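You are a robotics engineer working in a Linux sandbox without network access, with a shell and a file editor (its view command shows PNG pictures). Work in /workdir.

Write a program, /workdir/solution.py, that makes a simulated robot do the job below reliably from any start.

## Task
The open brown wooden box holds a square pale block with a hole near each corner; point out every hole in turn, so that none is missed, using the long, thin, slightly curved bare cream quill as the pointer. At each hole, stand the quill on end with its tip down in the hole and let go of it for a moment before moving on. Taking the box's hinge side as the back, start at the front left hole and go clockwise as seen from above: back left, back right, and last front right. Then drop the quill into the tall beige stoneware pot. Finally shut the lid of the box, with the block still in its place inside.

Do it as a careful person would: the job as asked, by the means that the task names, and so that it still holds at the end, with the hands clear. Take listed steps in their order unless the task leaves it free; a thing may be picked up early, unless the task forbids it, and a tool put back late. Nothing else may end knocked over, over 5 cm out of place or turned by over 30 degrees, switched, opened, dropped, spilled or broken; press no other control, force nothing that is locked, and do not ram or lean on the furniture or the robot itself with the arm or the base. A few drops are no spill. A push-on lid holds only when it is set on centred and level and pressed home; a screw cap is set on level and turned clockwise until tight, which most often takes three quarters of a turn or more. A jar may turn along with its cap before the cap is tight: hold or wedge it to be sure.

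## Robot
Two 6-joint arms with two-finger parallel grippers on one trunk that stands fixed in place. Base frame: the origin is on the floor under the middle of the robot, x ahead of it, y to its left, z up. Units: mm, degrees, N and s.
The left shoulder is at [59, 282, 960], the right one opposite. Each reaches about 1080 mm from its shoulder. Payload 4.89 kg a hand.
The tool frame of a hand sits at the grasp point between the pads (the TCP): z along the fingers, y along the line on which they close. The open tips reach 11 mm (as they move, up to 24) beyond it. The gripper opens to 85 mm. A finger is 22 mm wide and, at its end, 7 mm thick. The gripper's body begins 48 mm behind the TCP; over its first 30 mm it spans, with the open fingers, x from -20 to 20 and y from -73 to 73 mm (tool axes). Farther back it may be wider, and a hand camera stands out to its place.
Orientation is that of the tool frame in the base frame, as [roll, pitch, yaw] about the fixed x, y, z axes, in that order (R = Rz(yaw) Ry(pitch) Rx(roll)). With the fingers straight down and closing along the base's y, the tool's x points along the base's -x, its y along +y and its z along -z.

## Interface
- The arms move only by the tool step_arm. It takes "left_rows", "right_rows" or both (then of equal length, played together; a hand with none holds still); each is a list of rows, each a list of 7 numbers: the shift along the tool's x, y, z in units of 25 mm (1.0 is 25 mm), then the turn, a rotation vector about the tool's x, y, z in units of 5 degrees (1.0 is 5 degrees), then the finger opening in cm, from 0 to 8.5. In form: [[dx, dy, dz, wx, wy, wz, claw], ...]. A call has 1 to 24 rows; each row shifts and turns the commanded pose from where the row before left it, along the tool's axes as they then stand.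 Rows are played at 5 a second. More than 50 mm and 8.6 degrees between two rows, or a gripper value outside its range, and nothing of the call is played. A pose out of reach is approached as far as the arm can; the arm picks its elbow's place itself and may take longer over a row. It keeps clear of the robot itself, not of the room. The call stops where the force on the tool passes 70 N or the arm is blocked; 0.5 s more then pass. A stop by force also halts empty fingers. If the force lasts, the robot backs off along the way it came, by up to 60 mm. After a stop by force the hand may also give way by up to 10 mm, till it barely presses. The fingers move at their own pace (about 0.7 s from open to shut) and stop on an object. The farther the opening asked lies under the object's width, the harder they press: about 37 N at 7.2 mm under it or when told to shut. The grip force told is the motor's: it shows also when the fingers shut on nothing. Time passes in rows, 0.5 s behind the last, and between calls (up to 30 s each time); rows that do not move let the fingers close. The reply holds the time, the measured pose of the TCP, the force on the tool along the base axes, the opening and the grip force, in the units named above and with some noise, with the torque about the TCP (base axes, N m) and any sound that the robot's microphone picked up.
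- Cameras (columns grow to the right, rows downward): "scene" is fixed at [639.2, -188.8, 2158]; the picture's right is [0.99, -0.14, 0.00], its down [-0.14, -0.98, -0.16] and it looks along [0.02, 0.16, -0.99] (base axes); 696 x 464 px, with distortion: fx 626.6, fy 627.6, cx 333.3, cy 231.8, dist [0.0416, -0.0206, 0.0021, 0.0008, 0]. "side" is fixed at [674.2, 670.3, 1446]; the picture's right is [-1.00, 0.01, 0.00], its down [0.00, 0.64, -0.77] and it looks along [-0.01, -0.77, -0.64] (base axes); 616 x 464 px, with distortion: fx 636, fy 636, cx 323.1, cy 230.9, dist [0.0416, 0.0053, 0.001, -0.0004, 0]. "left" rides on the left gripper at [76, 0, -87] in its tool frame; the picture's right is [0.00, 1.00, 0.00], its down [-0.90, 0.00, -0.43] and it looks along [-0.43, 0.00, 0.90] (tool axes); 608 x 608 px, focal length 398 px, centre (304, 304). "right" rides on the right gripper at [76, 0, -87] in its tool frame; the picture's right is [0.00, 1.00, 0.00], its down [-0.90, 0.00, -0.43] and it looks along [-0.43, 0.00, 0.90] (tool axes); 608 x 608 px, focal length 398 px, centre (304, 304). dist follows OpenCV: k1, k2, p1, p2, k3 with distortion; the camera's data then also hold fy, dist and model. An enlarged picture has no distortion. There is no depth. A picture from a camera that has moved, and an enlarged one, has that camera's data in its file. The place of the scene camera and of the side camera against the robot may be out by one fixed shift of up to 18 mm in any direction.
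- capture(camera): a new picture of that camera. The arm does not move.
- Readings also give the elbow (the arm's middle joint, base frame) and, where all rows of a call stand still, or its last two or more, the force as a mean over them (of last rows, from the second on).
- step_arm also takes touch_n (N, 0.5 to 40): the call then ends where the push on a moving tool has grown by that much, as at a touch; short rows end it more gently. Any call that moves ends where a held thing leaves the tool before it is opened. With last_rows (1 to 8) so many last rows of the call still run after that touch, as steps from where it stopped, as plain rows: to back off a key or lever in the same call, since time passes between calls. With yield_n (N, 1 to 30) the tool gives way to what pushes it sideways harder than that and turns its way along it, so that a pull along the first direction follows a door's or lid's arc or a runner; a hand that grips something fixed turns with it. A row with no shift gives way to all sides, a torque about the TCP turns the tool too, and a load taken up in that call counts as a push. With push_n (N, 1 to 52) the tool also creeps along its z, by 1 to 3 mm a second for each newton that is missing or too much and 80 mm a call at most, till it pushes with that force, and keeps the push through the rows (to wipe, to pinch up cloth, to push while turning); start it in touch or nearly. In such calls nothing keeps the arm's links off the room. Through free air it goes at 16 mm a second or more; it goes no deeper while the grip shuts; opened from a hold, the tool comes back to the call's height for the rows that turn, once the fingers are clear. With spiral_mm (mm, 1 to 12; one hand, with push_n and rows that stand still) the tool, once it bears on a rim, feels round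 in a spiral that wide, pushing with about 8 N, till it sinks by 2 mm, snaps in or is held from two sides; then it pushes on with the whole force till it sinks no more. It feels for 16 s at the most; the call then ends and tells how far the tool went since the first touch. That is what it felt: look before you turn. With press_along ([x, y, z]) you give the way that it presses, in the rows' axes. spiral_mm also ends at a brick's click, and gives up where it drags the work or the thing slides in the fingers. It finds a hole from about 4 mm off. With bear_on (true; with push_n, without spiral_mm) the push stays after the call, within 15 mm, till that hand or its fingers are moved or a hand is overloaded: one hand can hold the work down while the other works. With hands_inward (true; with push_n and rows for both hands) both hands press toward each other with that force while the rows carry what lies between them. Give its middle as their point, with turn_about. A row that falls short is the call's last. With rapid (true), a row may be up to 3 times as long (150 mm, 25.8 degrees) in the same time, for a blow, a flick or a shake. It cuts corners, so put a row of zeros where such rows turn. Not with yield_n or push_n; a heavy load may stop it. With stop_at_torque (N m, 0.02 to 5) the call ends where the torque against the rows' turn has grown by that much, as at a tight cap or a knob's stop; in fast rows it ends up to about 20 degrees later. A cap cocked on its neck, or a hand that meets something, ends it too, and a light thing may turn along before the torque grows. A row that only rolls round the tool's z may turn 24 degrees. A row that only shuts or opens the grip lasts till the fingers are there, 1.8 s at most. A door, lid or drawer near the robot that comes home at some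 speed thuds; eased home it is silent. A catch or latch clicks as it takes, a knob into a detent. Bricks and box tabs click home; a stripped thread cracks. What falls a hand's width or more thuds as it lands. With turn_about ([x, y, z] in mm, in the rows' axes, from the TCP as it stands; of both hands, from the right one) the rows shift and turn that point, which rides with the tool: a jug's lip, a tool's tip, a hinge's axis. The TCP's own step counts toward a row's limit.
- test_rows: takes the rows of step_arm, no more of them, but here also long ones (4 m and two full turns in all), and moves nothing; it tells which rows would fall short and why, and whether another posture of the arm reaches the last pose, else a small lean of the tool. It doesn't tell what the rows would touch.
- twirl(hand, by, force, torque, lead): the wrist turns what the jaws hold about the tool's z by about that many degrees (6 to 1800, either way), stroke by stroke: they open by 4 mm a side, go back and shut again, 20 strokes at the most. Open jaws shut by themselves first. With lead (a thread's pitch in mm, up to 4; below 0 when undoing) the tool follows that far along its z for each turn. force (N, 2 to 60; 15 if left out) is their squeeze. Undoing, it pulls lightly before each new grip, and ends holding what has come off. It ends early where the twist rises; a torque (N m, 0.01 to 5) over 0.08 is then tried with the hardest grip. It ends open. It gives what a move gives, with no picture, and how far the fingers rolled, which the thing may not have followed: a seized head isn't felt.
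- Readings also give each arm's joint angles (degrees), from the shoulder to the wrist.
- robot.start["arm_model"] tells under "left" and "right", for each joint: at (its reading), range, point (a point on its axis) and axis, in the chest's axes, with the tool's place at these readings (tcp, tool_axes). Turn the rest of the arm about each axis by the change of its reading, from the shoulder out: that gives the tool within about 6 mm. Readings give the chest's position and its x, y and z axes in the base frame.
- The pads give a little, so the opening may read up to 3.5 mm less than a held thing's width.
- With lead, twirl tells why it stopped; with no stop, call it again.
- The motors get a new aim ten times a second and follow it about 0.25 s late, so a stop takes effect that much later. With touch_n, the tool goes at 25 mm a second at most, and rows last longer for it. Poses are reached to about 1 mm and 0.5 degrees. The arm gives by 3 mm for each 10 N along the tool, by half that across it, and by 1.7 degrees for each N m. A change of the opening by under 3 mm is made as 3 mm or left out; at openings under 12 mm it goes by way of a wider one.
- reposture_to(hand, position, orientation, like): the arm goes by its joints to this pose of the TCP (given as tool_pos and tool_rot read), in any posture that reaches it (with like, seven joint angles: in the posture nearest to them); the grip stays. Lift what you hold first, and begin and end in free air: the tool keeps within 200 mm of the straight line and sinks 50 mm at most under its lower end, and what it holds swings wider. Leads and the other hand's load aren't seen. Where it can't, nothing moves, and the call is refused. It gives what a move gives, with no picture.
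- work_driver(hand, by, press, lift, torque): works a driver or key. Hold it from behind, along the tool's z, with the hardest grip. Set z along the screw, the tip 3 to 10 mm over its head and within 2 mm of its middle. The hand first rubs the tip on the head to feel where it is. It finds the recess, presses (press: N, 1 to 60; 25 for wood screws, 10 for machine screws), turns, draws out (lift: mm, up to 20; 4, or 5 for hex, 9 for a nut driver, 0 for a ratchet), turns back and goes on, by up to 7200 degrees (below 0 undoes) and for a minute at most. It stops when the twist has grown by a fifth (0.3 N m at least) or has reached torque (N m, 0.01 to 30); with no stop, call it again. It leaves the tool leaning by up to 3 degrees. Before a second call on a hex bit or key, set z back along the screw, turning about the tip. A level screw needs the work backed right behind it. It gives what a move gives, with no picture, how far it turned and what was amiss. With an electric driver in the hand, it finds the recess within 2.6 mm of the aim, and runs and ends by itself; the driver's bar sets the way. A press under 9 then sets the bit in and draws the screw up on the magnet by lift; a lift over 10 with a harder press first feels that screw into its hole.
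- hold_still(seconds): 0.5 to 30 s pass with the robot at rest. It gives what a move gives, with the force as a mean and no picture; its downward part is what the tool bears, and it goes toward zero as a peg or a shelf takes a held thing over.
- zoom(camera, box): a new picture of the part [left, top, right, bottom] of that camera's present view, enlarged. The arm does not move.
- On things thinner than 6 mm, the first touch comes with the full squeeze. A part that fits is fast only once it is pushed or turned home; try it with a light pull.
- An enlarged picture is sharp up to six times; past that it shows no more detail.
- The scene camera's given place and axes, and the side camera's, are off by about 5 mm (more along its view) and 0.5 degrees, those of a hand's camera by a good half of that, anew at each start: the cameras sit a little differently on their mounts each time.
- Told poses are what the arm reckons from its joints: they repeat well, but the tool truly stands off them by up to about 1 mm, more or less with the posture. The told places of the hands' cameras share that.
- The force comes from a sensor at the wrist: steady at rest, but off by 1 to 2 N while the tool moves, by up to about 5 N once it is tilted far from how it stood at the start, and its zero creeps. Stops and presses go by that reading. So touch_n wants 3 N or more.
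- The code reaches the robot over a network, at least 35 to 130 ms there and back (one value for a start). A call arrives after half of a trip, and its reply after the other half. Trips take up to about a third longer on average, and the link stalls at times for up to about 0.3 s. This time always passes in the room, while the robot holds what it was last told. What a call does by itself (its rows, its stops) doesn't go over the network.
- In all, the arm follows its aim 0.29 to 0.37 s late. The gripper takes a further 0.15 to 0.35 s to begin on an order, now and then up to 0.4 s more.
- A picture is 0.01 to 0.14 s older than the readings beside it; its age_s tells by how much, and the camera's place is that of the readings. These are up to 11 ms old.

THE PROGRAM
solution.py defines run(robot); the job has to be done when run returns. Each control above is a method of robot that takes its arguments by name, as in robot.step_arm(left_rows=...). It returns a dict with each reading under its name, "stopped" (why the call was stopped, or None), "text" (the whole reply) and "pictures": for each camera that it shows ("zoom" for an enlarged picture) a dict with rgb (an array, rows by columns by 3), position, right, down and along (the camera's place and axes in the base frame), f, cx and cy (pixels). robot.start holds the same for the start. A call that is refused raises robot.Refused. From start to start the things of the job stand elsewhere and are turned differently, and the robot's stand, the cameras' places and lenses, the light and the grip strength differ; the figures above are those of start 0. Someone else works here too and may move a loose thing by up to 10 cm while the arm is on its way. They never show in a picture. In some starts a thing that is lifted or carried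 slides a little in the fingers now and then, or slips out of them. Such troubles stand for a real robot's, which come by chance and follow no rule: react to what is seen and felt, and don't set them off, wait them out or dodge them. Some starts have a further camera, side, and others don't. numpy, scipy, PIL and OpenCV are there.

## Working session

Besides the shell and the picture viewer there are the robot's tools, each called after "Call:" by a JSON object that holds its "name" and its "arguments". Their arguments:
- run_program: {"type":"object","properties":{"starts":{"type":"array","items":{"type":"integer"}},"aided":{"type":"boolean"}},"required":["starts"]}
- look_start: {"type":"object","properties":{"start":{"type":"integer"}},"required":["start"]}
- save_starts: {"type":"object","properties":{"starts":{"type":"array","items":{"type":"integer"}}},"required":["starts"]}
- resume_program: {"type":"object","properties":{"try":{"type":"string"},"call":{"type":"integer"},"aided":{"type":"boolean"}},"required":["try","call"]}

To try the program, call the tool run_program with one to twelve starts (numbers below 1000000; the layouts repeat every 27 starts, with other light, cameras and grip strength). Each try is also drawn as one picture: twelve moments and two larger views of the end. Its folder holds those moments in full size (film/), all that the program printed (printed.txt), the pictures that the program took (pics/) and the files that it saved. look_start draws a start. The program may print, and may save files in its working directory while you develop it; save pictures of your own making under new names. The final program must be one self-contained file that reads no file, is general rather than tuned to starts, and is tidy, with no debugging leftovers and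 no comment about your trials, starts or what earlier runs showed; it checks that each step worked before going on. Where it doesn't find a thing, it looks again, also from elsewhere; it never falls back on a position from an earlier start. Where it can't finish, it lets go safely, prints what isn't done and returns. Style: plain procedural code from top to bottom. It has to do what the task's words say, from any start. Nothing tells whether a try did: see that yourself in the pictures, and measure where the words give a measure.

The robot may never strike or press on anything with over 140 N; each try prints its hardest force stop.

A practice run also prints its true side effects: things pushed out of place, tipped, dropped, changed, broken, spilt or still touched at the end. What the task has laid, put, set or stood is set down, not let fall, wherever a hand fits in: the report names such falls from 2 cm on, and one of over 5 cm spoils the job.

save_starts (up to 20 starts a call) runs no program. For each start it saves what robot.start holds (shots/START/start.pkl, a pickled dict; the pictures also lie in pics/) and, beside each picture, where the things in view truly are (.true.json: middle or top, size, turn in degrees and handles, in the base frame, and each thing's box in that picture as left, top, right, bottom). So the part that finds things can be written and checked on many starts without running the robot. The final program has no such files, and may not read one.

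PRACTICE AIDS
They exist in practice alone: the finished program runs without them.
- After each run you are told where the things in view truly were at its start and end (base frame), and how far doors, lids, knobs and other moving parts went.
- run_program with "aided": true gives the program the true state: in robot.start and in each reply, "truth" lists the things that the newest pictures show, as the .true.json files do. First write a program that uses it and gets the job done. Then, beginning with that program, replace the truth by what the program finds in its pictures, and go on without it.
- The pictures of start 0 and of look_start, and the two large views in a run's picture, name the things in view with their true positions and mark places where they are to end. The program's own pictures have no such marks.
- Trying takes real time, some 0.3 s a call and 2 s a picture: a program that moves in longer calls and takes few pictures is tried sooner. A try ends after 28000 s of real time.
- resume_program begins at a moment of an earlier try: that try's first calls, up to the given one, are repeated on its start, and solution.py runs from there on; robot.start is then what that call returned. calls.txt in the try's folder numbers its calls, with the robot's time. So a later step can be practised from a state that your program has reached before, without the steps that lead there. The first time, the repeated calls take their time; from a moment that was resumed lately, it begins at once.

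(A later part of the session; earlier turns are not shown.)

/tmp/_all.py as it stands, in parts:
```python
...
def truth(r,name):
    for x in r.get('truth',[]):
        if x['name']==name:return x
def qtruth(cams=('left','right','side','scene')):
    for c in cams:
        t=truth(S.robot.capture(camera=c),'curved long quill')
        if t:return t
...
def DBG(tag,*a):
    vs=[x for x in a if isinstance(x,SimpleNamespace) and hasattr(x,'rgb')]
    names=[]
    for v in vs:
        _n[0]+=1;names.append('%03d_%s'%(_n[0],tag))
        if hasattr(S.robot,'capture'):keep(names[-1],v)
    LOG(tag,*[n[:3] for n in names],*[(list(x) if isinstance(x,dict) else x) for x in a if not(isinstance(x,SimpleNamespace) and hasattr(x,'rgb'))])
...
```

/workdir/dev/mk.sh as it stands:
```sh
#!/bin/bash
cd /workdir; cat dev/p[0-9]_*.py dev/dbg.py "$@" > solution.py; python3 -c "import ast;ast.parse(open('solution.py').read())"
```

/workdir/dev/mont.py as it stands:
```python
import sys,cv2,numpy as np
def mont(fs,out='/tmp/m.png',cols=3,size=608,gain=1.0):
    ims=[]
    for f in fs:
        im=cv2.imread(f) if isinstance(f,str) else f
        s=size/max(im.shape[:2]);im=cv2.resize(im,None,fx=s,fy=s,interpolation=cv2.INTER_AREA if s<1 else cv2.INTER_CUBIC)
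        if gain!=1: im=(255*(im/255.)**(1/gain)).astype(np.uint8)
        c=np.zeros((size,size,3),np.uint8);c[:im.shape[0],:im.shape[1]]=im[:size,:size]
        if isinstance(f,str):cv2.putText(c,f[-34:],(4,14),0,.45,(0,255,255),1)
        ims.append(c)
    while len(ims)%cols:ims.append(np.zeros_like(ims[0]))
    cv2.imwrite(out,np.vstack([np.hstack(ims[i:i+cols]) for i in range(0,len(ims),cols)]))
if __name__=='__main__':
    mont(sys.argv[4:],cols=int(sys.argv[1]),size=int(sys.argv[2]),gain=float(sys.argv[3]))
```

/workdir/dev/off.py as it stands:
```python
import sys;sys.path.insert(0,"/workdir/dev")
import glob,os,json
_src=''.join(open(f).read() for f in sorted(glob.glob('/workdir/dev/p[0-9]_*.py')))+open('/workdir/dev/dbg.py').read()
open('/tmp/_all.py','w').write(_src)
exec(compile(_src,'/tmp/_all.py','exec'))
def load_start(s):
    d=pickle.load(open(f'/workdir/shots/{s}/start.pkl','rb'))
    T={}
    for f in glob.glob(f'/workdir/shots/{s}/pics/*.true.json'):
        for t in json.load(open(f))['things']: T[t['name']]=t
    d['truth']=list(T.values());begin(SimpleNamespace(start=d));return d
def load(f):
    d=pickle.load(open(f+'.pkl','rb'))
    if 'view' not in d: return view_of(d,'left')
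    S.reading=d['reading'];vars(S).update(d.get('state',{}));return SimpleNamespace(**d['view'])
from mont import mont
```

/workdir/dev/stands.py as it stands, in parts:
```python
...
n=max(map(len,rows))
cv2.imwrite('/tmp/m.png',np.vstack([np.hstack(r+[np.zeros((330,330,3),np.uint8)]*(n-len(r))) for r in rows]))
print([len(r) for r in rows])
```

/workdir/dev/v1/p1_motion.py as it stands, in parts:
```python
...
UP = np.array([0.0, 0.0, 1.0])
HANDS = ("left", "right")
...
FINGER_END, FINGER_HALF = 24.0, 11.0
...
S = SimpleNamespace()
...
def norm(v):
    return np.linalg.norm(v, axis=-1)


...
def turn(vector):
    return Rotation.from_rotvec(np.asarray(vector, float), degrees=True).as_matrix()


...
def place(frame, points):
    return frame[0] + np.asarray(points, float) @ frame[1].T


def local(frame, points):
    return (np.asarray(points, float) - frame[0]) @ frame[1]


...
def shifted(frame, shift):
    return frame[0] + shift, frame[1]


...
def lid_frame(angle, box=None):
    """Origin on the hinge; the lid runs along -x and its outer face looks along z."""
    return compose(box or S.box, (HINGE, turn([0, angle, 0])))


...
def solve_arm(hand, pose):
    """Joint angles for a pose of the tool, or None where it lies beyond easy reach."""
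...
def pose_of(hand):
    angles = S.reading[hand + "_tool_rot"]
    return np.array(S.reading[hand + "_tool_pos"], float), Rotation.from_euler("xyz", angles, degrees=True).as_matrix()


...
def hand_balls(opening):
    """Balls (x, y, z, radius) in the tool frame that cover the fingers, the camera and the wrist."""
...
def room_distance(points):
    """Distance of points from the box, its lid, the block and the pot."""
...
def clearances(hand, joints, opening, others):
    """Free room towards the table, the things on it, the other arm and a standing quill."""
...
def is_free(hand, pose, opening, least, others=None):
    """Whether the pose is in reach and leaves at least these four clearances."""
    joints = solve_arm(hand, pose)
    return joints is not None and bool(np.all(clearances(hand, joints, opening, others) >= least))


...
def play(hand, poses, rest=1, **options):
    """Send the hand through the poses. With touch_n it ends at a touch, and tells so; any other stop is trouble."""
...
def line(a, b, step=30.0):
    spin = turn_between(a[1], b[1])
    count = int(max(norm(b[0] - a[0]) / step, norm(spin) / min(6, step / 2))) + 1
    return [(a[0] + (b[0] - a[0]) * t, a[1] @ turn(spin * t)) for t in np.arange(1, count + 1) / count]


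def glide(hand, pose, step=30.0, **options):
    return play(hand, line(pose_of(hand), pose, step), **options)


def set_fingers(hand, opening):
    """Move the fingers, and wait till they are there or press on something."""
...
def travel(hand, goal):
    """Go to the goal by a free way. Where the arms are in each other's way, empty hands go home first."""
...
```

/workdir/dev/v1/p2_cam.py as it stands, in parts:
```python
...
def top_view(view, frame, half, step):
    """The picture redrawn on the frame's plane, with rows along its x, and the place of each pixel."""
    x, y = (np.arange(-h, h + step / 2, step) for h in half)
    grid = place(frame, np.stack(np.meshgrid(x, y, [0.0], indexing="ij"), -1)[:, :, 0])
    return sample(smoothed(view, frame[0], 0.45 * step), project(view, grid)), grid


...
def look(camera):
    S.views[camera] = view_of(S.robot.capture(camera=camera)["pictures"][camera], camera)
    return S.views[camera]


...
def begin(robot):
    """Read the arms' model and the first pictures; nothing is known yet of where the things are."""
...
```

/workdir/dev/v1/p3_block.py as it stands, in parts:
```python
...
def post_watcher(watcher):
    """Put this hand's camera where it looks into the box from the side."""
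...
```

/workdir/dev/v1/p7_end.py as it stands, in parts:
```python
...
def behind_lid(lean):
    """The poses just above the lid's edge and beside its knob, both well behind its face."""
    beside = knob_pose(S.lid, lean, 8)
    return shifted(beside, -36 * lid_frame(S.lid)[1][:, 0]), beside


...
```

```bash
cd /workdir && cat > /tmp/o.py <<'EOF'
exec(open('/workdir/dev/off.py').read())
import glob
load_start(int(sorted(os.listdir('/workdir/shots'))[0]))
ims=[]
for name in('flat','edge'):
    v=load('/workdir/runs/033_start0/'+name)
    tool=pose_of('left')
    h=tool[1][:,1] if name=='flat' else tool[1][:,0]
    fr=(place(tool,[0,0,-45]),np.column_stack([tool[1][:,2],h,np.cross(tool[1][:,2],h)]))
    st=0.25
    im,grid=top_view(v,fr,[80,90],st)
    im=(255*(np.nan_to_num(im)/255)**.55).astype(np.uint8)[:,:,::-1].copy()
    for d in range(0,150,10):
        r=int((24-d+45+80)/st);cv2.line(im,(0,r),(im.shape[1],r),(0,255,255) if d%50==0 else (0,160,160),1);cv2.putText(im,str(d),(2,r-2),0,.4,(0,0,255),1)
    for y in range(-80,81,10):
        c=int((y+90)/st);cv2.line(im,(c,0),(c,im.shape[0]),(0,160,160),1);cv2.putText(im,str(y),(c+1,im.shape[0]-4),0,.4,(0,0,255),1)
    for b in hand_balls(10):
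        cv2.circle(im,(int(((b[1] if name=='flat' else b[0])+90)/st),int((b[2]+125)/st)),int(b[3]/st),(255,0,0),1)
    ims.append(im)
cv2.imwrite('/tmp/m.png',np.hstack(ims))
EOF
python3 /tmp/o.py
```

```text
(no output)
```

View /tmp/m.png

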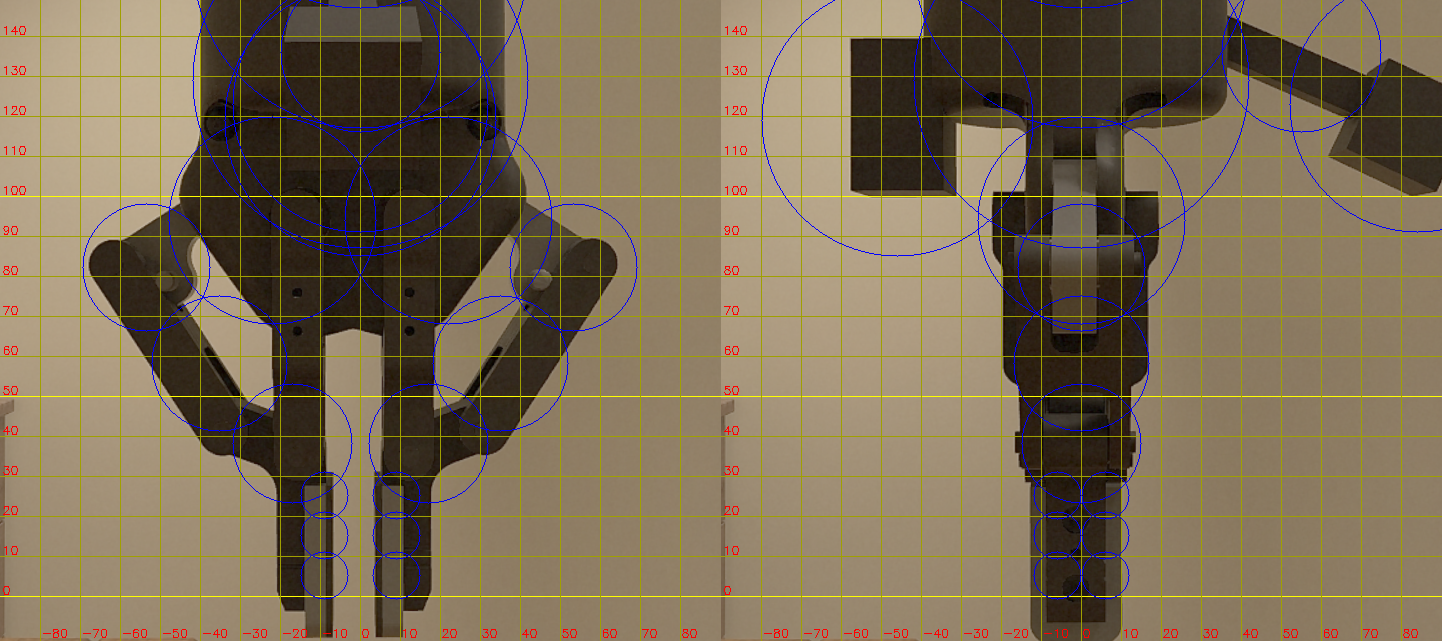

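Call:
{"name": "save_starts", "arguments": {"starts": [50020,50021,50023]}}

```text
shots/50020: start.pkl, pics/000_scene.true.json, pics/000_right.true.json, pics/000_left.true.json, pics/000_side.true.json
shots/50021: start.pkl, pics/000_scene.true.json, pics/000_right.true.json, pics/000_left.true.json, pics/000_side.true.json
shots/50023: start.pkl, pics/000_scene.true.json, pics/000_right.true.json, pics/000_left.true.json, pics/000_side.true.json
```

```bash
cd /workdir && awk '$2>175 && $2<192' runs/032_start50023/calls.txt; ls runs/032_start50023/*search*.pkl | head -4; awk '$2>200 && $2<215' runs/032_start50020/calls.txt;  ls runs/032_start50020/*search*.pkl | head -4; grep fallen runs/032_start50023/log.txt | head -3 | cut -c1-250; cat dev/base.py | head -20
```

```text
88 176.3 s step_arm
89 176.4 s zoom
90 182.0 s step_arm
91 184.5 s step_arm
92 184.6 s zoom
93 189.7 s capture
94 189.8 s capture
95 190.0 s capture
96 190.1 s capture
runs/032_start50023/032_search.pkl
runs/032_start50023/033_search.pkl
runs/032_start50023/034_search.pkl
runs/032_start50023/035_search.pkl
104 201.8 s step_arm
105 201.9 s zoom
106 207.5 s step_arm
107 209.2 s step_arm
108 209.4 s zoom
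109 214.7 s capture
110 214.9 s capture
runs/032_start50020/038_search.pkl
runs/032_start50020/039_search.pkl
runs/032_start50020/040_search.pkl
runs/032_start50020/041_search.pkl
184 fallen [819.17 208.8  785.92] [-0.39  0.92 -0.  ] [(92.5, 92.5, 92.0, [0.0]), (94.0, 101.5, 93.5, []), (106.0, 115.5, 101.5, []), (114.5, 115.5, 113.0, [])] 1.99 25.19
184 fallen [819.41 208.66 785.72] [-0.39  0.92 -0.01] [(93.5, 93.5, 92.5, [0.0]), (95.5, 102.5, 94.5, []), (111.0, 116.0, 107.5, [0.0]), (114.5, 115.5, 114.5, [])] 2.4 25.6
184 fallen [821.12 205.65 785.29] [ 0.42 -0.91 -0.  ] [(93.0, 93.0, 93.0, [120.0]), (105.0, 105.0, 105.0, []), (116.0, 116.0, 115.0, [120.0]), (115.5, 115.5, 115.5, [])] 2.3 24.94
import numpy as np, cv2, pickle, time
from scipy.spatial.transform import Rotation as Rot
np.set_printoptions(precision=2,suppress=True,linewidth=200)
S={}
def unit(v):
    v=np.asarray(v,float); return v/np.linalg.norm(v)
def pose(h):
    r=S['r']; return np.array(r[h+'_tool_pos'],float),Rot.from_euler('xyz',r[h+'_tool_rot'],degrees=True).as_matrix()
def rows_to(p0,R0,p1,R1,claw,mm=40,deg=7):
    rv=Rot.from_matrix(R0.T@R1).as_rotvec(degrees=True)
    n=int(max(1,np.ceil(np.linalg.norm(p1-p0)/mm),np.ceil(np.linalg.norm(rv)/deg)))
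    rows=[]
    for i in range(n):
        R=R0@Rot.from_rotvec(rv*i/n,degrees=True).as_matrix()
        rows.append([*map(float,R.T@(p1-p0)/n/25),*map(float,rv/n/5),claw/10])
    return rows
def move(h,p,R=None,claw=None,mm=40,deg=7,**k):
    p0,R0=pose(h)
    if R is None:R=R0
    if claw is not None:S[h+'claw']=claw
```

```bash
cd /workdir && cat > dev/stub.py <<'EOF'
"""python3 dev/stub.py START [state.pkl] > stub: defines resume(robot) that rebuilds S for a resumed try"""
import sys,pickle,base64,zlib
from types import SimpleNamespace
d=pickle.load(open(f'/workdir/shots/{sys.argv[1]}/start.pkl','rb'))
base={k:d[k] for k in('arm_model','chest position')}
st=pickle.load(open(sys.argv[2],'rb'))['state'] if len(sys.argv)>2 else {}
blob=base64.b64encode(zlib.compress(pickle.dumps((base,st)))).decode()
print(f'''
def resume(robot):
    import base64,zlib
    base,st=pickle.loads(zlib.decompress(base64.b64decode("{blob}")))
    r=robot.hold_still(seconds=0.5)
    pics={{c:robot.capture(camera=c)['pictures'][c] for c in HANDS}}
    begin(SimpleNamespace(start={{**r,**base,'pictures':pics}}))
    S.robot=robot
    vars(S).update(st)
    S.opening={{h:float(round(r[h+'_gripper_width'])) if r[h+'_gripper_width']<84 else 85.0 for h in HANDS}}
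''')
EOF
cat > /tmp/fine.py <<'EOF'
def finger_points(opening):
    wide=opening/2
    corners=np.array([[wide,0],[wide+7.5,0],[wide+13.5,7],[wide+30,44.5],[wide+32,47],[61.2+.13*opening,87],[62.2+.13*opening,91],[60+.13*opening,95]])
    pts=np.vstack([np.linspace(a,b,int(norm(b-a)/2.5)+2) for a,b in zip(corners,corners[1:])])
    return np.array([[x*(11 if d<5 else 12.5),s*y,FINGER_END-d] for y,d in pts for x in(-1,1) for s in(-1,1)])
EOF
cat > /tmp/a.py <<'EOF'
exec(open('/workdir/dev/off.py').read());exec(open('/tmp/fine.py').read())
load_start(50020)
S.box=(np.array([780.,200,760]),np.eye(3));S.block=(np.array([780.,200,760.]),np.eye(3))
for lid,w in((92,8),(105,8),(105,11)):
  S.lid=lid;P=finger_points(w);print('lid',lid,'w',w)
  for al in(0,8,15,25,35):
    row=[]
    for x in range(-5,30,4):
        best=(-99,0)
        for th in range(-6,26):
            R=turn(al*UP)@turn([0,-th,0])@turn([0,0,90])@turn([0,180,0])
            tip=np.array([780+x,200,783.2+0.3+(w/2+7.5)*abs(np.sin(np.radians(th)))])
            q=place((tip-24*R[:,2],R),P)
            loc=local(S.box,q)
            fr=loc[:,0]<x
            d=room_distance(q)
            best=max(best,(round(min(d[fr].min(),d[~fr].min()),1),th))
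        row.append('%5.1f/%2d'%best)
    print(al,*row)
EOF
python3 /tmp/a.py
```

```text
lid 92 w 8
0  -2.2/22  -2.2/24  -2.2/25  -2.2/17  -1.6/14  -1.5/17  -1.3/19  -1.6/21  -1.7/23
8  -2.2/23  -2.2/25  -2.3/22  -2.3/15  -2.3/25  -2.3/25  -2.0/19  -2.1/22  -2.4/ 0
15  -2.3/21  -2.4/23  -2.4/24  -2.2/22  -2.1/18  -2.4/19  -2.1/22  -2.2/22  -2.6/ 0
25  -2.4/21  -2.5/20  -2.4/18  -2.2/13  -2.2/23  -2.2/18  -2.1/20  -2.2/25  -2.7/15
35  -2.4/16  -2.3/ 6  -1.6/ 9  -0.8/12  -1.1/15  -0.8/18  -0.7/20  -1.9/24  -2.5/-6
lid 105 w 8
0  -0.8/ 0   0.1/ 2   0.6/ 5   1.6/ 7   1.7/10   1.5/13   0.9/16  -0.7/20  -1.7/23
8  -1.4/ 0  -0.8/ 3   0.1/ 5   0.4/ 7   0.8/10   0.4/13  -0.5/17  -1.4/20  -2.4/ 0
15  -2.0/ 0  -1.1/ 2   0.1/ 5   0.2/ 8   0.8/10  -0.0/13  -0.7/17  -1.8/21  -2.5/23
25  -1.2/-1  -0.4/ 2   0.1/ 5   0.9/ 7   0.7/10   0.1/14  -1.0/18  -2.2/25  -2.6/18
35   0.3/-2   0.7/ 1   1.6/ 4   2.4/ 7   1.8/11   0.6/15  -0.7/20  -1.9/24  -2.3/ 7
lid 105 w 11
0  -1.5/ 0  -0.4/ 2   0.2/ 5   1.0/ 7   1.2/ 9   0.8/13  -0.2/16  -1.2/20  -2.3/ 4
8  -2.0/ 0  -1.4/ 2  -0.8/ 5   0.1/ 7   0.3/10  -0.3/13  -1.1/17  -2.4/22  -2.4/ 0
15  -2.3/22  -1.6/ 2  -1.3/ 5  -0.2/ 7  -0.0/10  -0.6/14  -1.4/18  -2.2/23  -2.6/20
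25  -1.9/-1  -1.6/ 2  -0.4/ 4   0.4/ 7   0.1/11  -0.7/15  -2.1/22  -2.4/10  -2.2/19
35  -0.3/-2   0.1/ 1   0.9/ 3   1.5/ 7   0.5/12   0.1/16  -1.3/20  -2.2/16  -2.6/25
```

```bash
cd /workdir && python3 dev/stub.py 50020 runs/032_start50020/041_search.pkl > /tmp/stub.py && cat > /tmp/x.py <<'EOF'
def tr(name):
    for c in('right','left','side','scene'):
        t=truth(S.robot.capture(camera=c),name)
        if t:return {k:v for k,v in t.items() if k not in('box','name','handles')}
def run(robot):
    resume(robot)
    S.lost=None
    print(S.box,S.block,S.lid,tr('curved long quill'),tr('chair box lid'))
    hand='left'
    post_watcher('right')
    set_fingers(hand,10)
    def at(angle,gap):
        R=S.box[1]@turn([0,180-40,0])@turn([0,0,0])
        return place(lid_frame(angle),[-88,0,-gap])-R@[0,0,24]-R@[-11,0,0],R
    travel(hand,at(S.lid,25))
    DBG('lid',look('right'))
    print('touch',play(hand,[at(a,0) for a in np.arange(S.lid-6,112,1.0)],rest=0,touch_n=4),pose_of(hand)[0]-at(105,0)[0],S.reading['left_force'])
    glide(hand,at(95,20),step=8)
    print(tr('chair box lid'),tr('first jig hole'),tr('curved long quill'))
    S.lid=105
    t=qtruth()
    th=7
    R=turn([0,-th,0])@turn([0,0,-90])@turn([0,180,0])
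    tip=np.array([t['centre'][0],200,S.block[0][2]+12.5*np.sin(np.radians(th))])
    pose=tip-24*R[:,2],R
    print(solve_arm(hand,pose))
    travel(hand,shifted(pose,-110*R[:,2]))
    glide(hand,shifted(pose,-20*R[:,2]),step=6)
    DBG('down',look('right'),look('left'))
    for k in range(3):
        print('touch',glide(hand,shifted(pose,4*R[:,2]),step=1,rest=0,touch_n=3),pose_of(hand)[0]-pose[0],S.reading['left_force'],S.reading['left_moment'])
        if (pose_of(hand)[0]-pose[0])[2]<1:break
    DBG('down',look('right'),look('left'))
    set_fingers(hand,1)
    print(S.reading['left_gripper_width'],S.reading['left_grasp_force'],S.reading['left_force'])
    glide(hand,shifted(pose,-110*R[:,2]),step=6)
    print(S.reading['left_gripper_width'],S.reading['left_grasp_force'],tr('curved long quill'),tr('first jig hole'))
    DBG('down',look('right'),look('left'))
EOF
bash dev/mk.sh /tmp/stub.py /tmp/fine.py /tmp/x.py
```

```text
(no output)
```

Call:
{"name": "resume_program", "arguments": {"try": "031_start50020", "call": 121, "aided": true}}

```text
start 50020: the program crashed; ended at 287 s after 30 calls; force stops 0; side effects: none; picture: runs/035_start50020/film.png
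truly, at the start (base frame, mm): curved long quill middle [721.0, 16.0, 762.0], turned 84.0 degrees; first jig hole top [761.0, 219.0, 771.0], turned -90.0 degrees; third jig hole top [799.0, 219.0, 771.0], turned -90.0 degrees; fourth jig hole top [799.0, 181.0, 771.0], turned -90.0 degrees; second jig hole top [761.0, 181.0, 771.0], turned -90.0 degrees; stoneware feather pot middle [720.0, -250.0, 822.0], turned 4.0 degrees; chair box lid middle [832.0, 200.0, 882.0], turned to 92.1 degrees (shut 0.0, open 105.0)
truly, at the end (base frame, mm): curved long quill middle [785.0, 197.0, 785.0], turned 92.0 degrees; first jig hole top [762.0, 219.0, 771.0], turned -90.0 degrees; third jig hole top [800.0, 219.0, 771.0], turned -90.0 degrees; fourth jig hole top [800.0, 181.0, 771.0], turned -90.0 degrees; second jig hole top [762.0, 181.0, 771.0], turned -90.0 degrees; stoneware feather pot middle [720.0, -250.0, 822.0], turned 4.0 degrees; chair box lid middle [844.0, 200.0, 880.0], turned to 105.0 degrees (shut 0.0, open 105.0); wooden chair box middle [780.0, 200.0, 795.0], turned -90.0 degrees; four-hole leg jig middle [781.0, 200.0, 774.0], turned -90.0 degrees; dark grey feather middle [932.0, 40.0, 763.0], turned 65.0 degrees; pencil middle [975.0, 325.0, 764.0], turned 3.0 degrees; thick quill rail middle [981.0, 85.0, 762.0], turned -112.0 degrees; pointed clear quill tube middle [1040.0, 118.0, 762.0], turned -92.0 degrees; small spotted feather middle [1010.0, 75.0, 763.0], turned 6.0 degrees; plywood gluing jig middle [945.0, 435.0, 765.0], turned -90.0 degrees; clear quill offcut middle [1071.0, 144.0, 762.0], turned -87.0 degrees
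truly, parts that move: chair box lid turns from 0 (shut) to 105 (open) degrees: 92.1 at the start, 92.1 to 105 on the way, 105 at the end
(array([779.36, 199.78, 759.68]), array([[ 1., -0.,  0.],
       [ 0.,  1.,  0.],
       [ 0.,  0.,  1.]])) (array([779.83, 200.01, 782.88]), array([[ 1.,  0.,  0.],
       [-0.,  1.,  0.],
       [ 0.,  0.,  1.]])) 93.0 {'centre': [787.0, 198.0, 785.0], 'size': [120.0, 8.0, 4.0], 'yaw': 91.0, 'tilt': 0, 'foot_top_z': [783.0, 787.0]} {'centre': [832.0, 200.0, 882.0], 'moves': 'turns', 'axis': [0.0, 1.0, 0.0], 'pivot': [827.0, 200.0, 831.0], 'now': 92.2, 'shut_open': [0.0, 105.0]}
touch False [ 8.02 -0.14 -2.79] [-1.2, -0.2, -0.6]
{'centre': [843.0, 200.0, 880.0], 'moves': 'turns', 'axis': [0.0, 1.0, 0.0], 'pivot': [827.0, 200.0, 831.0], 'now': 105.0, 'shut_open': [0.0, 105.0]} {'top': [761.0, 219.0, 771.0], 'size': [6.0, 6.0], 'yaw': -90.0} {'centre': [787.0, 198.0, 785.0], 'size': [120.0, 8.0, 4.0], 'yaw': 91.0, 'tilt': 0, 'foot_top_z': [783.0, 787.0]}
[  6.98  44.39  81.04 132.38  90.85 -83.07]
touch True [-0.38  0.7  -0.52] [0.6, -0.3, 1.1] [0.07, 0.09, 0.02]
0.0 20.1 [-1.0, 0.4, 4.0]
Traceback (most recent call last):
  File "solution.py", line 1869, in run
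    glide(hand,shifted(pose,-110*R[:,2]),step=6)
    ~~~~~^^^^^^^^^^^^^^^^^^^^^^^^^^^^^^^^^^^^^^^
  File "solution.py", line 319, in glide
    return play(hand, line(pose_of(hand), pose, step), **options)
  File "solution.py", line 301, in play
    raise Trouble(stopped or "a pose is out of reach")
<run_path>.Trouble: stopped in row 3 (left hand): the held thing left the tool; the commanded pose is now the measured one
```

```bash
cd /workdir && python3 dev/mont.py 3 520 1.5 runs/035_start50020/00*.png $(ls runs/035_start50020/pics/*left.png | tail -1); ls runs/035_start50020/pics | grep png | tail -12 | tr '\n' ' '
```

```text
152_right.png 153_right.png 154_right.png 163_right.png 168_right.png 169_right.png 170_right.png 171_left.png 174_right.png 175_left.png 178_right.png 179_left.png 
```

View /tmp/m.png

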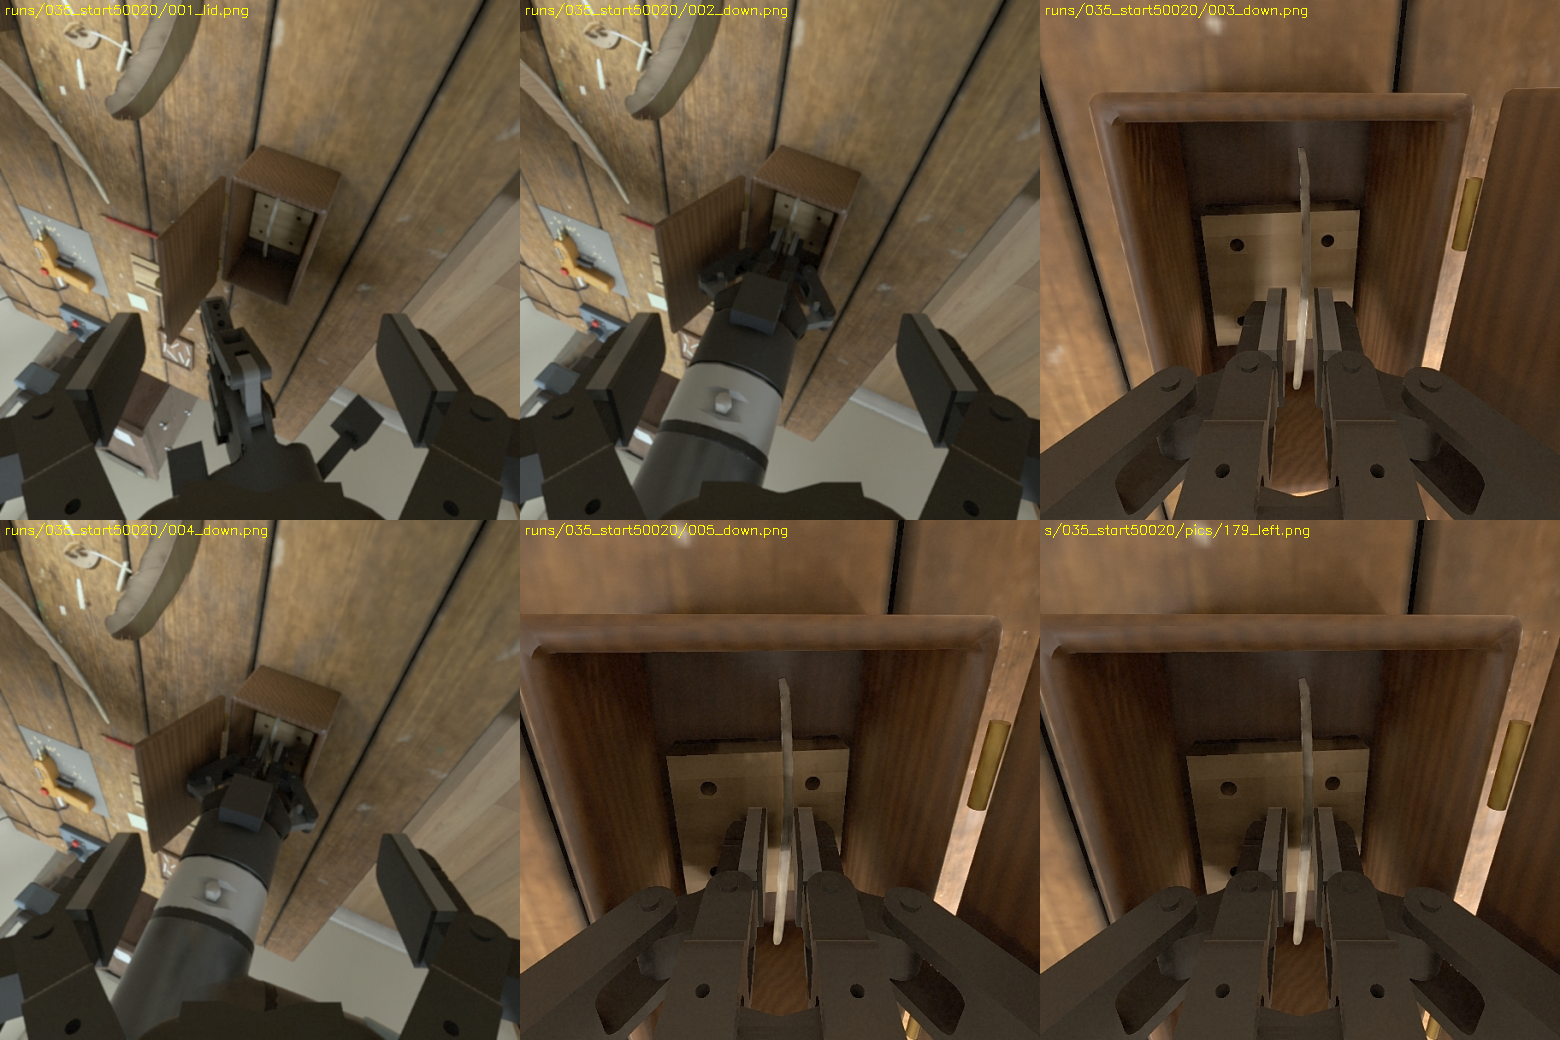

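```bash
cd /workdir && cat > /tmp/x.py <<'EOF'
def tr(name):
    for c in('right','left','side','scene'):
        t=truth(S.robot.capture(camera=c),name)
        if t:return [t.get(k) for k in('centre','top','yaw','tilt','now') if k in t]
def run(robot):
    resume(robot)
    S.lost=None
    hand='left'
    post_watcher('right')
    set_fingers(hand,10)
    def at(angle,gap):
        R=S.box[1]@turn([0,180-40,0])@turn([0,0,0])
        return place(lid_frame(angle),[-88,0,-gap])-R@[0,0,24]-R@[-11,0,0],R
    travel(hand,at(S.lid,25))
    print('touch',play(hand,[at(a,0) for a in np.arange(S.lid-6,112,1.0)],rest=0,touch_n=4),pose_of(hand)[0]-at(105,0)[0],S.reading['left_force'])
    glide(hand,at(95,20),step=8)
    print(tr('chair box lid'),tr('first jig hole'),tr('curved long quill'))
    S.lid=105
    for th in (7,4,10,7):
        R=turn([0,-th,0])@turn([0,0,-90])@turn([0,180,0])
        tip=np.array([786.3,200+46,S.block[0][2]])
        pose=tip-24*R[:,2],R
        if th==7 and pose_of(hand)[0][2]>900:travel(hand,shifted(pose,-110*R[:,2]))
        glide(hand,shifted(pose,-10*R[:,2]),step=6)
        f=np.array(S.reading['left_force'])
        print(th,'touch',glide(hand,shifted(pose,10*R[:,2]),step=1,rest=0,touch_n=3),pose_of(hand)[0]-pose[0],S.reading['left_force']-f,S.reading['left_moment'],'model',room_distance(place(pose_of(hand),finger_points(10))).min())
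        DBG('down',look('left'))
        print(tr('chair box lid'),tr('first jig hole'),tr('curved long quill'))
    glide(hand,pose,step=2)
    set_fingers(hand,1)
    print(S.reading['left_gripper_width'],S.reading['left_grasp_force'],S.reading['left_force'])
    glide(hand,shifted(pose,-110*R[:,2]),step=6)
    print(S.reading['left_gripper_width'],S.reading['left_grasp_force'],tr('curved long quill'),tr('first jig hole'))
    DBG('down',look('right'),look('left'))
EOF
bash dev/mk.sh /tmp/stub.py /tmp/fine.py /tmp/x.py
```

```text
(no output)
```

Call:
{"name": "resume_program", "arguments": {"try": "031_start50020", "call": 121, "aided": true}}

```text
start 50020: the program ran to its end; ended at 303 s after 49 calls; force stops 0; side effects: none; picture: runs/036_start50020/film.png
truly, at the start (base frame, mm): curved long quill middle [721.0, 16.0, 762.0], turned 84.0 degrees; first jig hole top [761.0, 219.0, 771.0], turned -90.0 degrees; third jig hole top [799.0, 219.0, 771.0], turned -90.0 degrees; fourth jig hole top [799.0, 181.0, 771.0], turned -90.0 degrees; second jig hole top [761.0, 181.0, 771.0], turned -90.0 degrees; stoneware feather pot middle [720.0, -250.0, 822.0], turned 4.0 degrees; chair box lid middle [832.0, 200.0, 882.0], turned to 92.1 degrees (shut 0.0, open 105.0)
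truly, at the end (base frame, mm): curved long quill middle [788.0, 213.0, 787.0], turned 59.0 degrees; first jig hole top [762.0, 218.0, 771.0], turned -91.0 degrees; third jig hole top [800.0, 218.0, 771.0], turned -91.0 degrees; fourth jig hole top [799.0, 180.0, 771.0], turned -91.0 degrees; second jig hole top [761.0, 180.0, 771.0], turned -91.0 degrees; stoneware feather pot middle [720.0, -250.0, 822.0], turned 4.0 degrees; chair box lid middle [844.0, 200.0, 880.0], turned to 105.0 degrees (shut 0.0, open 105.0); wooden chair box middle [781.0, 201.0, 795.0], turned -91.0 degrees; four-hole leg jig middle [781.0, 199.0, 774.0], turned -91.0 degrees; quill sliver middle [930.0, 285.0, 760.0], turned -5.0 degrees; quill shaving middle [900.0, 365.0, 760.0], turned -97.0 degrees; pencil middle [975.0, 325.0, 764.0], turned 3.0 degrees; dark grey feather middle [932.0, 40.0, 763.0], turned 65.0 degrees; plywood gluing jig middle [945.0, 435.0, 765.0], turned -90.0 degrees; thick quill rail middle [981.0, 85.0, 762.0], turned -112.0 degrees; pointed clear quill tube middle [1040.0, 118.0, 762.0], turned -92.0 degrees
truly, parts that move: chair box lid turns from 0 (shut) to 105 (open) degrees: 92.1 at the start, 92.1 to 105 on the way, 105 at the end
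touch False [ 8.32 -0.64 -2.39] [-0.8, 1.1, -0.1]
[[843.0, 200.0, 880.0], 105.0] [[761.0, 219.0, 771.0], -90.0] [[787.0, 198.0, 785.0], 91.0, 0]
7 touch True [ 0.42 -0.7  -1.5 ] [-0.1 -0.4  0.2] [0.11, -0.08, 0.02] model -0.36690521529038733
[[843.0, 200.0, 880.0], 105.0] [[761.0, 219.0, 771.0], -90.0] [[787.0, 198.0, 785.0], 91.0, 0]
4 touch True [-0.43  0.5   2.08] [-1.8  0.  -0.2] [0.02, -0.03, -0.01] model -2.9616251560673654
[[846.0, 200.0, 880.0], 105.0] [[762.0, 220.0, 772.0], -91.0] [[790.0, 198.0, 786.0], 93.0, 1]
10 touch True [-0.13 -0.1   5.69] [-0.1 -0.4  0.5] [0.11, 0.0, 0.0] model 0.715072098174403
[[844.0, 200.0, 880.0], 105.0] [[762.0, 220.0, 771.0], -91.0] [[789.0, 198.0, 785.0], 93.0, 0]
7 touch True [-0.68 -0.1   2.2 ] [ 1.  -0.6  1.2] [0.09, 0.02, 0.01] model 1.1200910916122808
[[844.0, 200.0, 880.0], 105.0] [[762.0, 220.0, 771.0], -91.0] [[789.0, 198.0, 785.0], 93.0, 0]
0.0 24.5 [0.5, 0.2, 0.6]
0.0 23.5 [[788.0, 213.0, 787.0], 59.0, 90] [[762.0, 218.0, 771.0], -91.0]
```

```bash
cd /workdir && grep -h -E '^[0-9]+ (laid|reached) ' runs/02[5-9]_*/log.txt | cut -c1-150 | head -20; grep -h -E -A4 '^[0-9]+ grip [a-z]+ \([0-9]+, 0,' runs/02[0-9]_*/log.txt | grep -E 'grip|pinched|TROUBLE' | cut -c1-100 | head -20;  grep -h -E '^[0-9]+ block ' runs/029_*/log.txt | cut -c1-40 | tr '\n' ' '
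```

```text
287 reached [ 0.47  0.44 -3.15] | left F [-1.6, 0.4, 0.0] w 14.5 0.0
430 laid [0.18 0.57 0.23] [770.93  -1.51 762.19] | left F [-0.7, 0.3, 0.6] w 3.6 32.9
511 laid [ 0.26 -0.3  -0.24] [773.33 -29.2  761.86] | left F [0.0, -0.4, 1.0] w 2.4 31.3
137 laid [0.26 0.14 0.4 ] [741.63 319.44 762.05] | left F [0.1, 0.6, 0.6] w 4.5 17.7
271 reached [-0.61  0.34 -3.48] | left F [0.6, 0.1, 0.6] w 14.5 0.1
293 laid [ 0.1  -0.15  0.22] [768.96 116.3  774.14] | left F [0.9, 1.0, 1.6] w 2.6 27.0
327 laid [ 0.42 -0.19  0.22] [744.6   55.43 761.96] | left F [0.9, 0.9, 1.2] w 3.3 28.3
238 reached [ 1.38  0.71 -2.86] | left F [0.0, 0.4, 2.5] w 13.9 0.0
300 reached [ 0.45  0.2  -3.12] | left F [0.0, 1.3, 1.9] w 14.5 0.0
314 laid [-0.1  -0.26  0.47] [865.05 340.75 772.27] | left F [-0.2, 0.4, -1.0] w 4.3 31.6
324 reached [-0.91 -0.53 -2.83] | left F [-0.1, -0.8, 0.3] w 13.6 0.0
341 laid [-0.78 -0.5   1.33] [805.94  87.75 772.78] | left F [0.0, -1.0, 0.4] w 3.5 19.7
457 reached [ 0.91 -1.94 -2.93] | left F [-0.3, -1.1, 0.6] w 13.6 0.1
476 laid [0.7  0.54 1.54] [815.13  31.02 768.11] | left F [0.2, -1.0, 0.3] w 4.3 20.5
189 laid [0.02 0.2  0.1 ] [729.74  17.6  761.22] | left F [0.9, -0.4, 1.4] w 2.8 15.5
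305 reached [-1.2  -2.62 -2.83] | left F [0.8, 0.5, 0.4] w 14.4 0.1
319 laid [0.26 0.32 0.3 ] [774.89 274.97 772.06] | left F [0.7, -1.4, 0.3] w 2.9 36.5
141 laid [-0.27 -0.18  0.33] [ 798.79 -160.16  762.26] | right F [-0.9, -0.9, 1.7] w 4.0 35.9
173 laid [-0.15  0.26 -0.01] [ 718.66 -204.23  761.33] | left F [1.8, 0.7, 1.1] w 2.9 38.5
330 reached [-0.09  1.17 -3.78] | left F [0.2, 0.1, 1.6] w 14.0 0.0
1152 grip left (60, 0, 0)
1164 pinched | left F [-2.2, -0.1, 2.7] w 4.3 40.4
114 grip right (60, 0, 0)
138 pinched | right F [0.4, -0.5, 4.0] w 4.3 16.7
112 grip left (40, 0, 0)
131 TROUBLE point_out the fingers missed the quill
160 grip left (40, 0, 0)
184 TROUBLE point_out the fingers missed the quill
217 grip left (40, 0, 0)
241 TROUBLE point_out the fingers missed the quill
102 grip left (60, 0, 0)
122 pinched | left F [0.1, -0.6, 3.0] w 4.5 17.6
239 grip left (40, 0, 0)
261 TROUBLE point_out the fingers missed the quill
331 grip left (4, 0, 0)
351 TROUBLE point_out the fingers missed the quill
377 grip left (50, 0, 0)
400 TROUBLE point_out the fingers missed the quill
434 grip left (40, 0, 0)
457 TROUBLE point_out the fingers missed the quill
86 block [829.99 149.68 782.99] -0.02 [  81 block [830.4  199.6  782.81] -0.45 [- 82 block [780.09 249.84 783.04] 0.03 [-0 81 block [880.34 200.35 783.38] -0.66 [- 80 block [830.4  199.96 783.55] -0.3 [-1 87 block [830.06 249.92 783.59] 0.19 [ 3 78 block [780.49 199.66 782.56] -0.48 [- 85 block [829.82 149.3  781.78] 0.19 [ 1 79 block [829.87 199.88 782.83] -0.02 [- 86 block [829.88 149.82 783.47] -0.2 [-1 81 block [830.03 200.11 783.41] -0.15 [- 80 block [829.84 249.82 783.35] 0.11 [-1 
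```

```bash
cd /workdir && python3 dev/stub.py 50023 runs/032_start50023/035_search.pkl > /tmp/stub23.py && cat > /tmp/x.py <<'EOF'
def tr(name):
    for c in('right','left','side','scene'):
        t=truth(S.robot.capture(camera=c),name)
        if t:return [t.get(k) for k in('centre','top','yaw','tilt','now') if k in t]
def run(robot):
    resume(robot)
    S.lost=None
    hand='left'
    post_watcher('right')
    set_fingers(hand,20)
    def at(angle,gap):
        R=S.box[1]@turn([0,180-40,0])@turn([0,0,0])
        return place(lid_frame(angle),[-88,0,-gap])-R@[0,0,24]-R@[-11,0,0],R
    travel(hand,at(S.lid,25))
    print('touch',play(hand,[at(a,0) for a in np.arange(S.lid-6,112,1.5)],rest=0,touch_n=4),pose_of(hand)[0]-at(105,0)[0],S.reading['left_force'])
    glide(hand,at(95,20),step=8)
    print(tr('chair box lid'),tr('first jig hole'),tr('curved long quill'))
    S.lid=105
    def flat(mid,al):
        R=turn(al*UP)@turn([0,180,0])
        return np.array([mid[0],mid[1],S.block[0][2]+4])-24*R[:,2],R
    for k in range(3):
        t=qtruth();al=(t['yaw']%180)-90
        a=flat(t['centre'],al);b=flat(S.block[0]+[10,0,0],0)
        travel(hand,shifted(a,70*UP)) if k==0 else glide(hand,shifted(a,10*UP),step=5)
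        glide(hand,shifted(a,6*UP),step=8)
        print('touch',glide(hand,shifted(a,-3*UP),step=1,rest=0,touch_n=3),pose_of(hand)[0]-a[0],S.reading['left_force'])
        dz=pose_of(hand)[0][2]-a[0][2]-0.6
        play(hand,line(shifted(a,dz*UP),shifted(b,dz*UP),3))
        print(S.reading['left_force'])
        DBG('drag',look('right'))
        glide(hand,shifted(b,10*UP),step=3)
        print(tr('first jig hole'),tr('curved long quill'))
    glide(hand,shifted(b,100*UP),step=15)
    set_fingers(hand,7)
    t=qtruth();al=(t['yaw']%180)-90
    th=8
    R=turn(al*UP)@turn([0,-th,0])@turn([0,0,-90])@turn([0,180,0])
    tip=np.array(t['centre'])+turn(al*UP)@[0,46,0];tip[2]=S.block[0][2]
    pose=tip-24*R[:,2],R
    travel(hand,shifted(pose,-110*R[:,2]))
    glide(hand,shifted(pose,-10*R[:,2]),step=6)
    DBG('down',look('left'))
    for k in range(3):
        f=np.array(S.reading['left_force'])
        print(th,'touch',glide(hand,shifted(pose,4*R[:,2]),step=1,rest=0,touch_n=4),pose_of(hand)[0]-pose[0],S.reading['left_force']-f,S.reading['left_gripper_width'],'model',room_distance(place(pose_of(hand),finger_points(7))).min())
    DBG('down',look('left'))
    set_fingers(hand,1)
    print(S.reading['left_gripper_width'],S.reading['left_grasp_force'],S.reading['left_force'])
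    glide(hand,shifted(pose,-110*R[:,2]),step=6)
    print(S.reading['left_gripper_width'],S.reading['left_grasp_force'],tr('curved long quill'),tr('first jig hole'))
    DBG('down',look('right'),look('left'))
EOF
bash dev/mk.sh /tmp/stub23.py /tmp/fine.py /tmp/x.py
```

```text
(no output)
```

Call:
{"name": "resume_program", "arguments": {"try": "032_start50023", "call": 92, "aided": true}}

```text
start 50023: the program ran to its end; ended at 268 s after 59 calls; force stops 0; side effects: quill upright curved is still touched; picture: runs/037_start50023/film.png
truly, at the start (base frame, mm): curved long quill middle [725.0, 125.0, 762.0], turned -58.0 degrees; first jig hole top [811.0, 219.0, 771.0], turned -90.0 degrees; third jig hole top [849.0, 219.0, 771.0], turned -90.0 degrees; fourth jig hole top [849.0, 181.0, 771.0], turned -90.0 degrees; second jig hole top [811.0, 181.0, 771.0], turned -90.0 degrees; stoneware feather pot middle [854.0, -283.0, 822.0], turned -160.0 degrees; chair box lid middle [882.0, 200.0, 882.0], turned to 92.1 degrees (shut 0.0, open 105.0)
truly, at the end (base frame, mm): curved long quill middle [825.0, 200.0, 897.0], turned -84.0 degrees; first jig hole top [811.0, 219.0, 771.0], turned -90.0 degrees; third jig hole top [849.0, 219.0, 771.0], turned -90.0 degrees; fourth jig hole top [849.0, 181.0, 771.0], turned -90.0 degrees; second jig hole top [811.0, 181.0, 771.0], turned -90.0 degrees; stoneware feather pot middle [854.0, -283.0, 822.0], turned -160.0 degrees; chair box lid middle [893.0, 200.0, 880.0], turned to 105.0 degrees (shut 0.0, open 105.0); wooden chair box middle [830.0, 200.0, 795.0], turned -90.0 degrees; four-hole leg jig middle [830.0, 200.0, 774.0], turned -90.0 degrees; quill sliver middle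 [980.0, 285.0, 760.0], turned -5.0 degrees; quill shaving middle [950.0, 365.0, 760.0], turned -97.0 degrees; pencil middle [1025.0, 325.0, 764.0], turned 3.0 degrees; dark grey feather middle [982.0, 40.0, 763.0], turned 65.0 degrees; plywood gluing jig middle [995.0, 435.0, 765.0], turned -90.0 degrees; thick quill rail middle [1031.0, 85.0, 762.0], turned -112.0 degrees; pointed clear quill tube middle [1090.0, 118.0, 762.0], turned -92.0 degrees
truly, parts that move: chair box lid turns from 0 (shut) to 105 (open) degrees: 92.1 at the start, 92.1 to 105 on the way, 105 at the end
touch False [ 8.34 -0.07 -3.84] [1.7, 1.2, -0.2]
[[893.0, 200.0, 880.0], 105.0] [[811.0, 219.0, 771.0], -90.0] [[822.0, 205.0, 785.0], -64.0, 0]
touch True [-0.4  -0.4   0.17] [0.1, 0.3, 1.5]
[-0.8, 0.8, 3.1]
[[811.0, 219.0, 771.0], -90.0] [[839.0, 202.0, 785.0], -88.0, 0]
touch True [-0.2   0.1   0.17] [-0.1, 0.1, 1.1]
[-0.9, 0.7, 2.3]
[[812.0, 219.0, 771.0], -90.0] [[841.0, 201.0, 785.0], -90.0, 0]
touch True [ 0.1  -0.2  -0.03] [-0.7, 0.2, 1.4]
[0.5, -0.5, 3.1]
[[812.0, 219.0, 771.0], -90.0] [[839.0, 200.0, 785.0], -89.0, 0]
8 touch True [ 1.04  1.07 -1.49] [ 0.6 -0.6  0.8] 7.6 model -0.030441334608052022
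8 touch True [ 0.14  0.67 -1.39] [ 0.7 -0.3 -0.2] 7.6 model 0.5994465034540752
8 touch True [ 0.54  0.77 -1.49] [-1.   0.7 -0.1] 7.6 model 0.41743126160249394
4.1 37.0 [0.7, 0.2, -0.1]
4.1 37.1 [[825.0, 200.0, 897.0], -84.0, 7] [[811.0, 219.0, 771.0], -90.0]
```

```bash
cd /workdir && cat > /tmp/a.py <<'EOF'
exec(open('/workdir/dev/off.py').read())
import collections
seen=collections.Counter()
for s in sorted(map(int,os.listdir('/workdir/shots'))):
    d=load_start(s)
    T={t['name']:t for t in d['truth']}
    if 'first jig hole' not in T:
        if 'chair box lid' not in T: continue
        c=np.array(T['chair box lid']['centre'])+[-52,0,0]
    else:c=np.array(T['first jig hole']['top'])+[19,-19,0]
    S.box=(np.array([c[0],c[1],760.]),np.eye(3));S.block=(np.array([c[0],c[1],783.2]),np.eye(3))
    out=[]
    for lid in(93,99,105):
        S.lid=lid
        ch=[(hand,lean) for hand in HANDS for lean in range(-4,25,2) if all(solve_arm(hand, shifted(pose, 6 * S.box[1][:, 0])) is not None for pose in behind_lid(lean))]
        out.append(ch[0] if ch else None)
    ok=[]
    for hand in HANDS:
      for side in(1,-1):
        for cam in(1,-1):
            R=turn([0,-8,0])@turn([0,0,-90*cam])@turn([0,180,0])
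            p=(S.block[0]+[10,46*side,0]-24*R[:,2],R)
            ok.append(int(all(is_free(hand,shifted(p,-k*R[:,2]),7,(0,-8,0,0)) for k in(0,110))))
    R=turn([0,180,0])
    dr=[int(all(is_free(h,(S.block[0]+[x,0,28+k],turn(a*UP)@R),20,(0,-6,0,0)) for k in(0,80) for a in(-30,0,30) for x in (-10,10))) for h in HANDS]
    seen[(tuple(map(int,c[:2])),tuple(np.round(S.arms['left'].base).astype(int).tolist()),str(out),str(ok),str(dr))]+=1
for k,v in sorted(seen.items()):print(v,*k)
EOF
python3 /tmp/a.py
```

```text
5 (780, 150) (60, 420, 960) [('left', -4), ('left', 4), ('left', 12)] [0, 0, 0, 0, 0, 0, 0, 0] [0, 0]
7 (780, 200) (60, 420, 960) [('left', -4), ('left', 2), ('left', 10)] [0, 0, 0, 0, 0, 0, 0, 0] [0, 0]
2 (780, 250) (60, 420, 960) [('left', -4), ('left', 0), ('left', 8)] [0, 0, 0, 0, 0, 0, 0, 0] [0, 0]
7 (830, 150) (60, 420, 960) [('left', 6), ('left', 16), ('left', 24)] [0, 0, 0, 0, 0, 0, 0, 0] [0, 0]
10 (830, 200) (60, 420, 960) [('left', 4), ('left', 12), ('left', 20)] [0, 0, 0, 0, 0, 0, 0, 0] [0, 0]
5 (830, 250) (60, 420, 960) [('left', 2), ('left', 10), ('left', 18)] [0, 0, 0, 0, 0, 0, 0, 0] [0, 0]
5 (880, 200) (60, 420, 960) [('left', 14), ('left', 22), None] [0, 0, 0, 0, 0, 0, 0, 0] [0, 0]
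2 (880, 250) (60, 420, 960) [('left', 12), ('left', 20), None] [0, 0, 0, 0, 0, 0, 0, 0] [0, 0]
```

```bash
cd /workdir && cat > /tmp/a.py <<'EOF'
exec(open('/workdir/dev/off.py').read())
load_start(50020)
for c in((780,150),(880,150),(880,250),(780,250)):
    S.box=(np.array([c[0],c[1],760.]),np.eye(3));S.block=(np.array([c[0],c[1],783.2]),np.eye(3));S.lid=105;S.table=760.
    for hand in HANDS:
      o=[]
      for side in(1,-1):
        for cam in(1,-1):
            R=turn([0,-8,0])@turn([0,0,-90*cam])@turn([0,180,0])
            p=(S.block[0]+[10,46*side,0]-24*R[:,2],R)
            for k in(0,110):
                q=solve_arm(hand,shifted(p,-k*R[:,2]));o.append(None if q is None else round(clearances(hand,q,7,None)[1]))
      o2=[]
      for a in(-30,0,30):
          for x in(-20,10):
            p=(S.block[0]+[x,0,28],turn(a*UP)@turn([0,180,0]));q=solve_arm(hand,p);o2.append(None if q is None else round(clearances(hand,q,20,None)[1]))
      print(c,hand,o,o2)
EOF
python3 /tmp/a.py
```

```text
(780, 150) left [-9, 42, -9, 42, -9, 42, -9, 42] [-7, -17, 3, -23, -7, -17]
(780, 150) right [None, None, None, None, -9, 42, -9, 42] [-7, None, 3, None, -7, None]
(880, 150) left [-9, 42, -9, 42, -9, 42, -9, 42] [-7, -17, 3, -23, -7, -17]
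(880, 150) right [None, None, None, None, None, None, None, None] [None, None, None, None, None, None]
(880, 250) left [-9, 42, -9, 42, -9, 42, -9, 42] [-7, -17, 3, -23, -7, -17]
(880, 250) right [None, None, None, None, None, None, None, None] [None, None, None, None, None, None]
(780, 250) left [-9, 42, -9, 42, -9, 42, -9, 42] [-7, -17, 3, -23, -7, -17]
(780, 250) right [None, None, None, None, None, None, None, None] [None, None, None, None, None, None]
```

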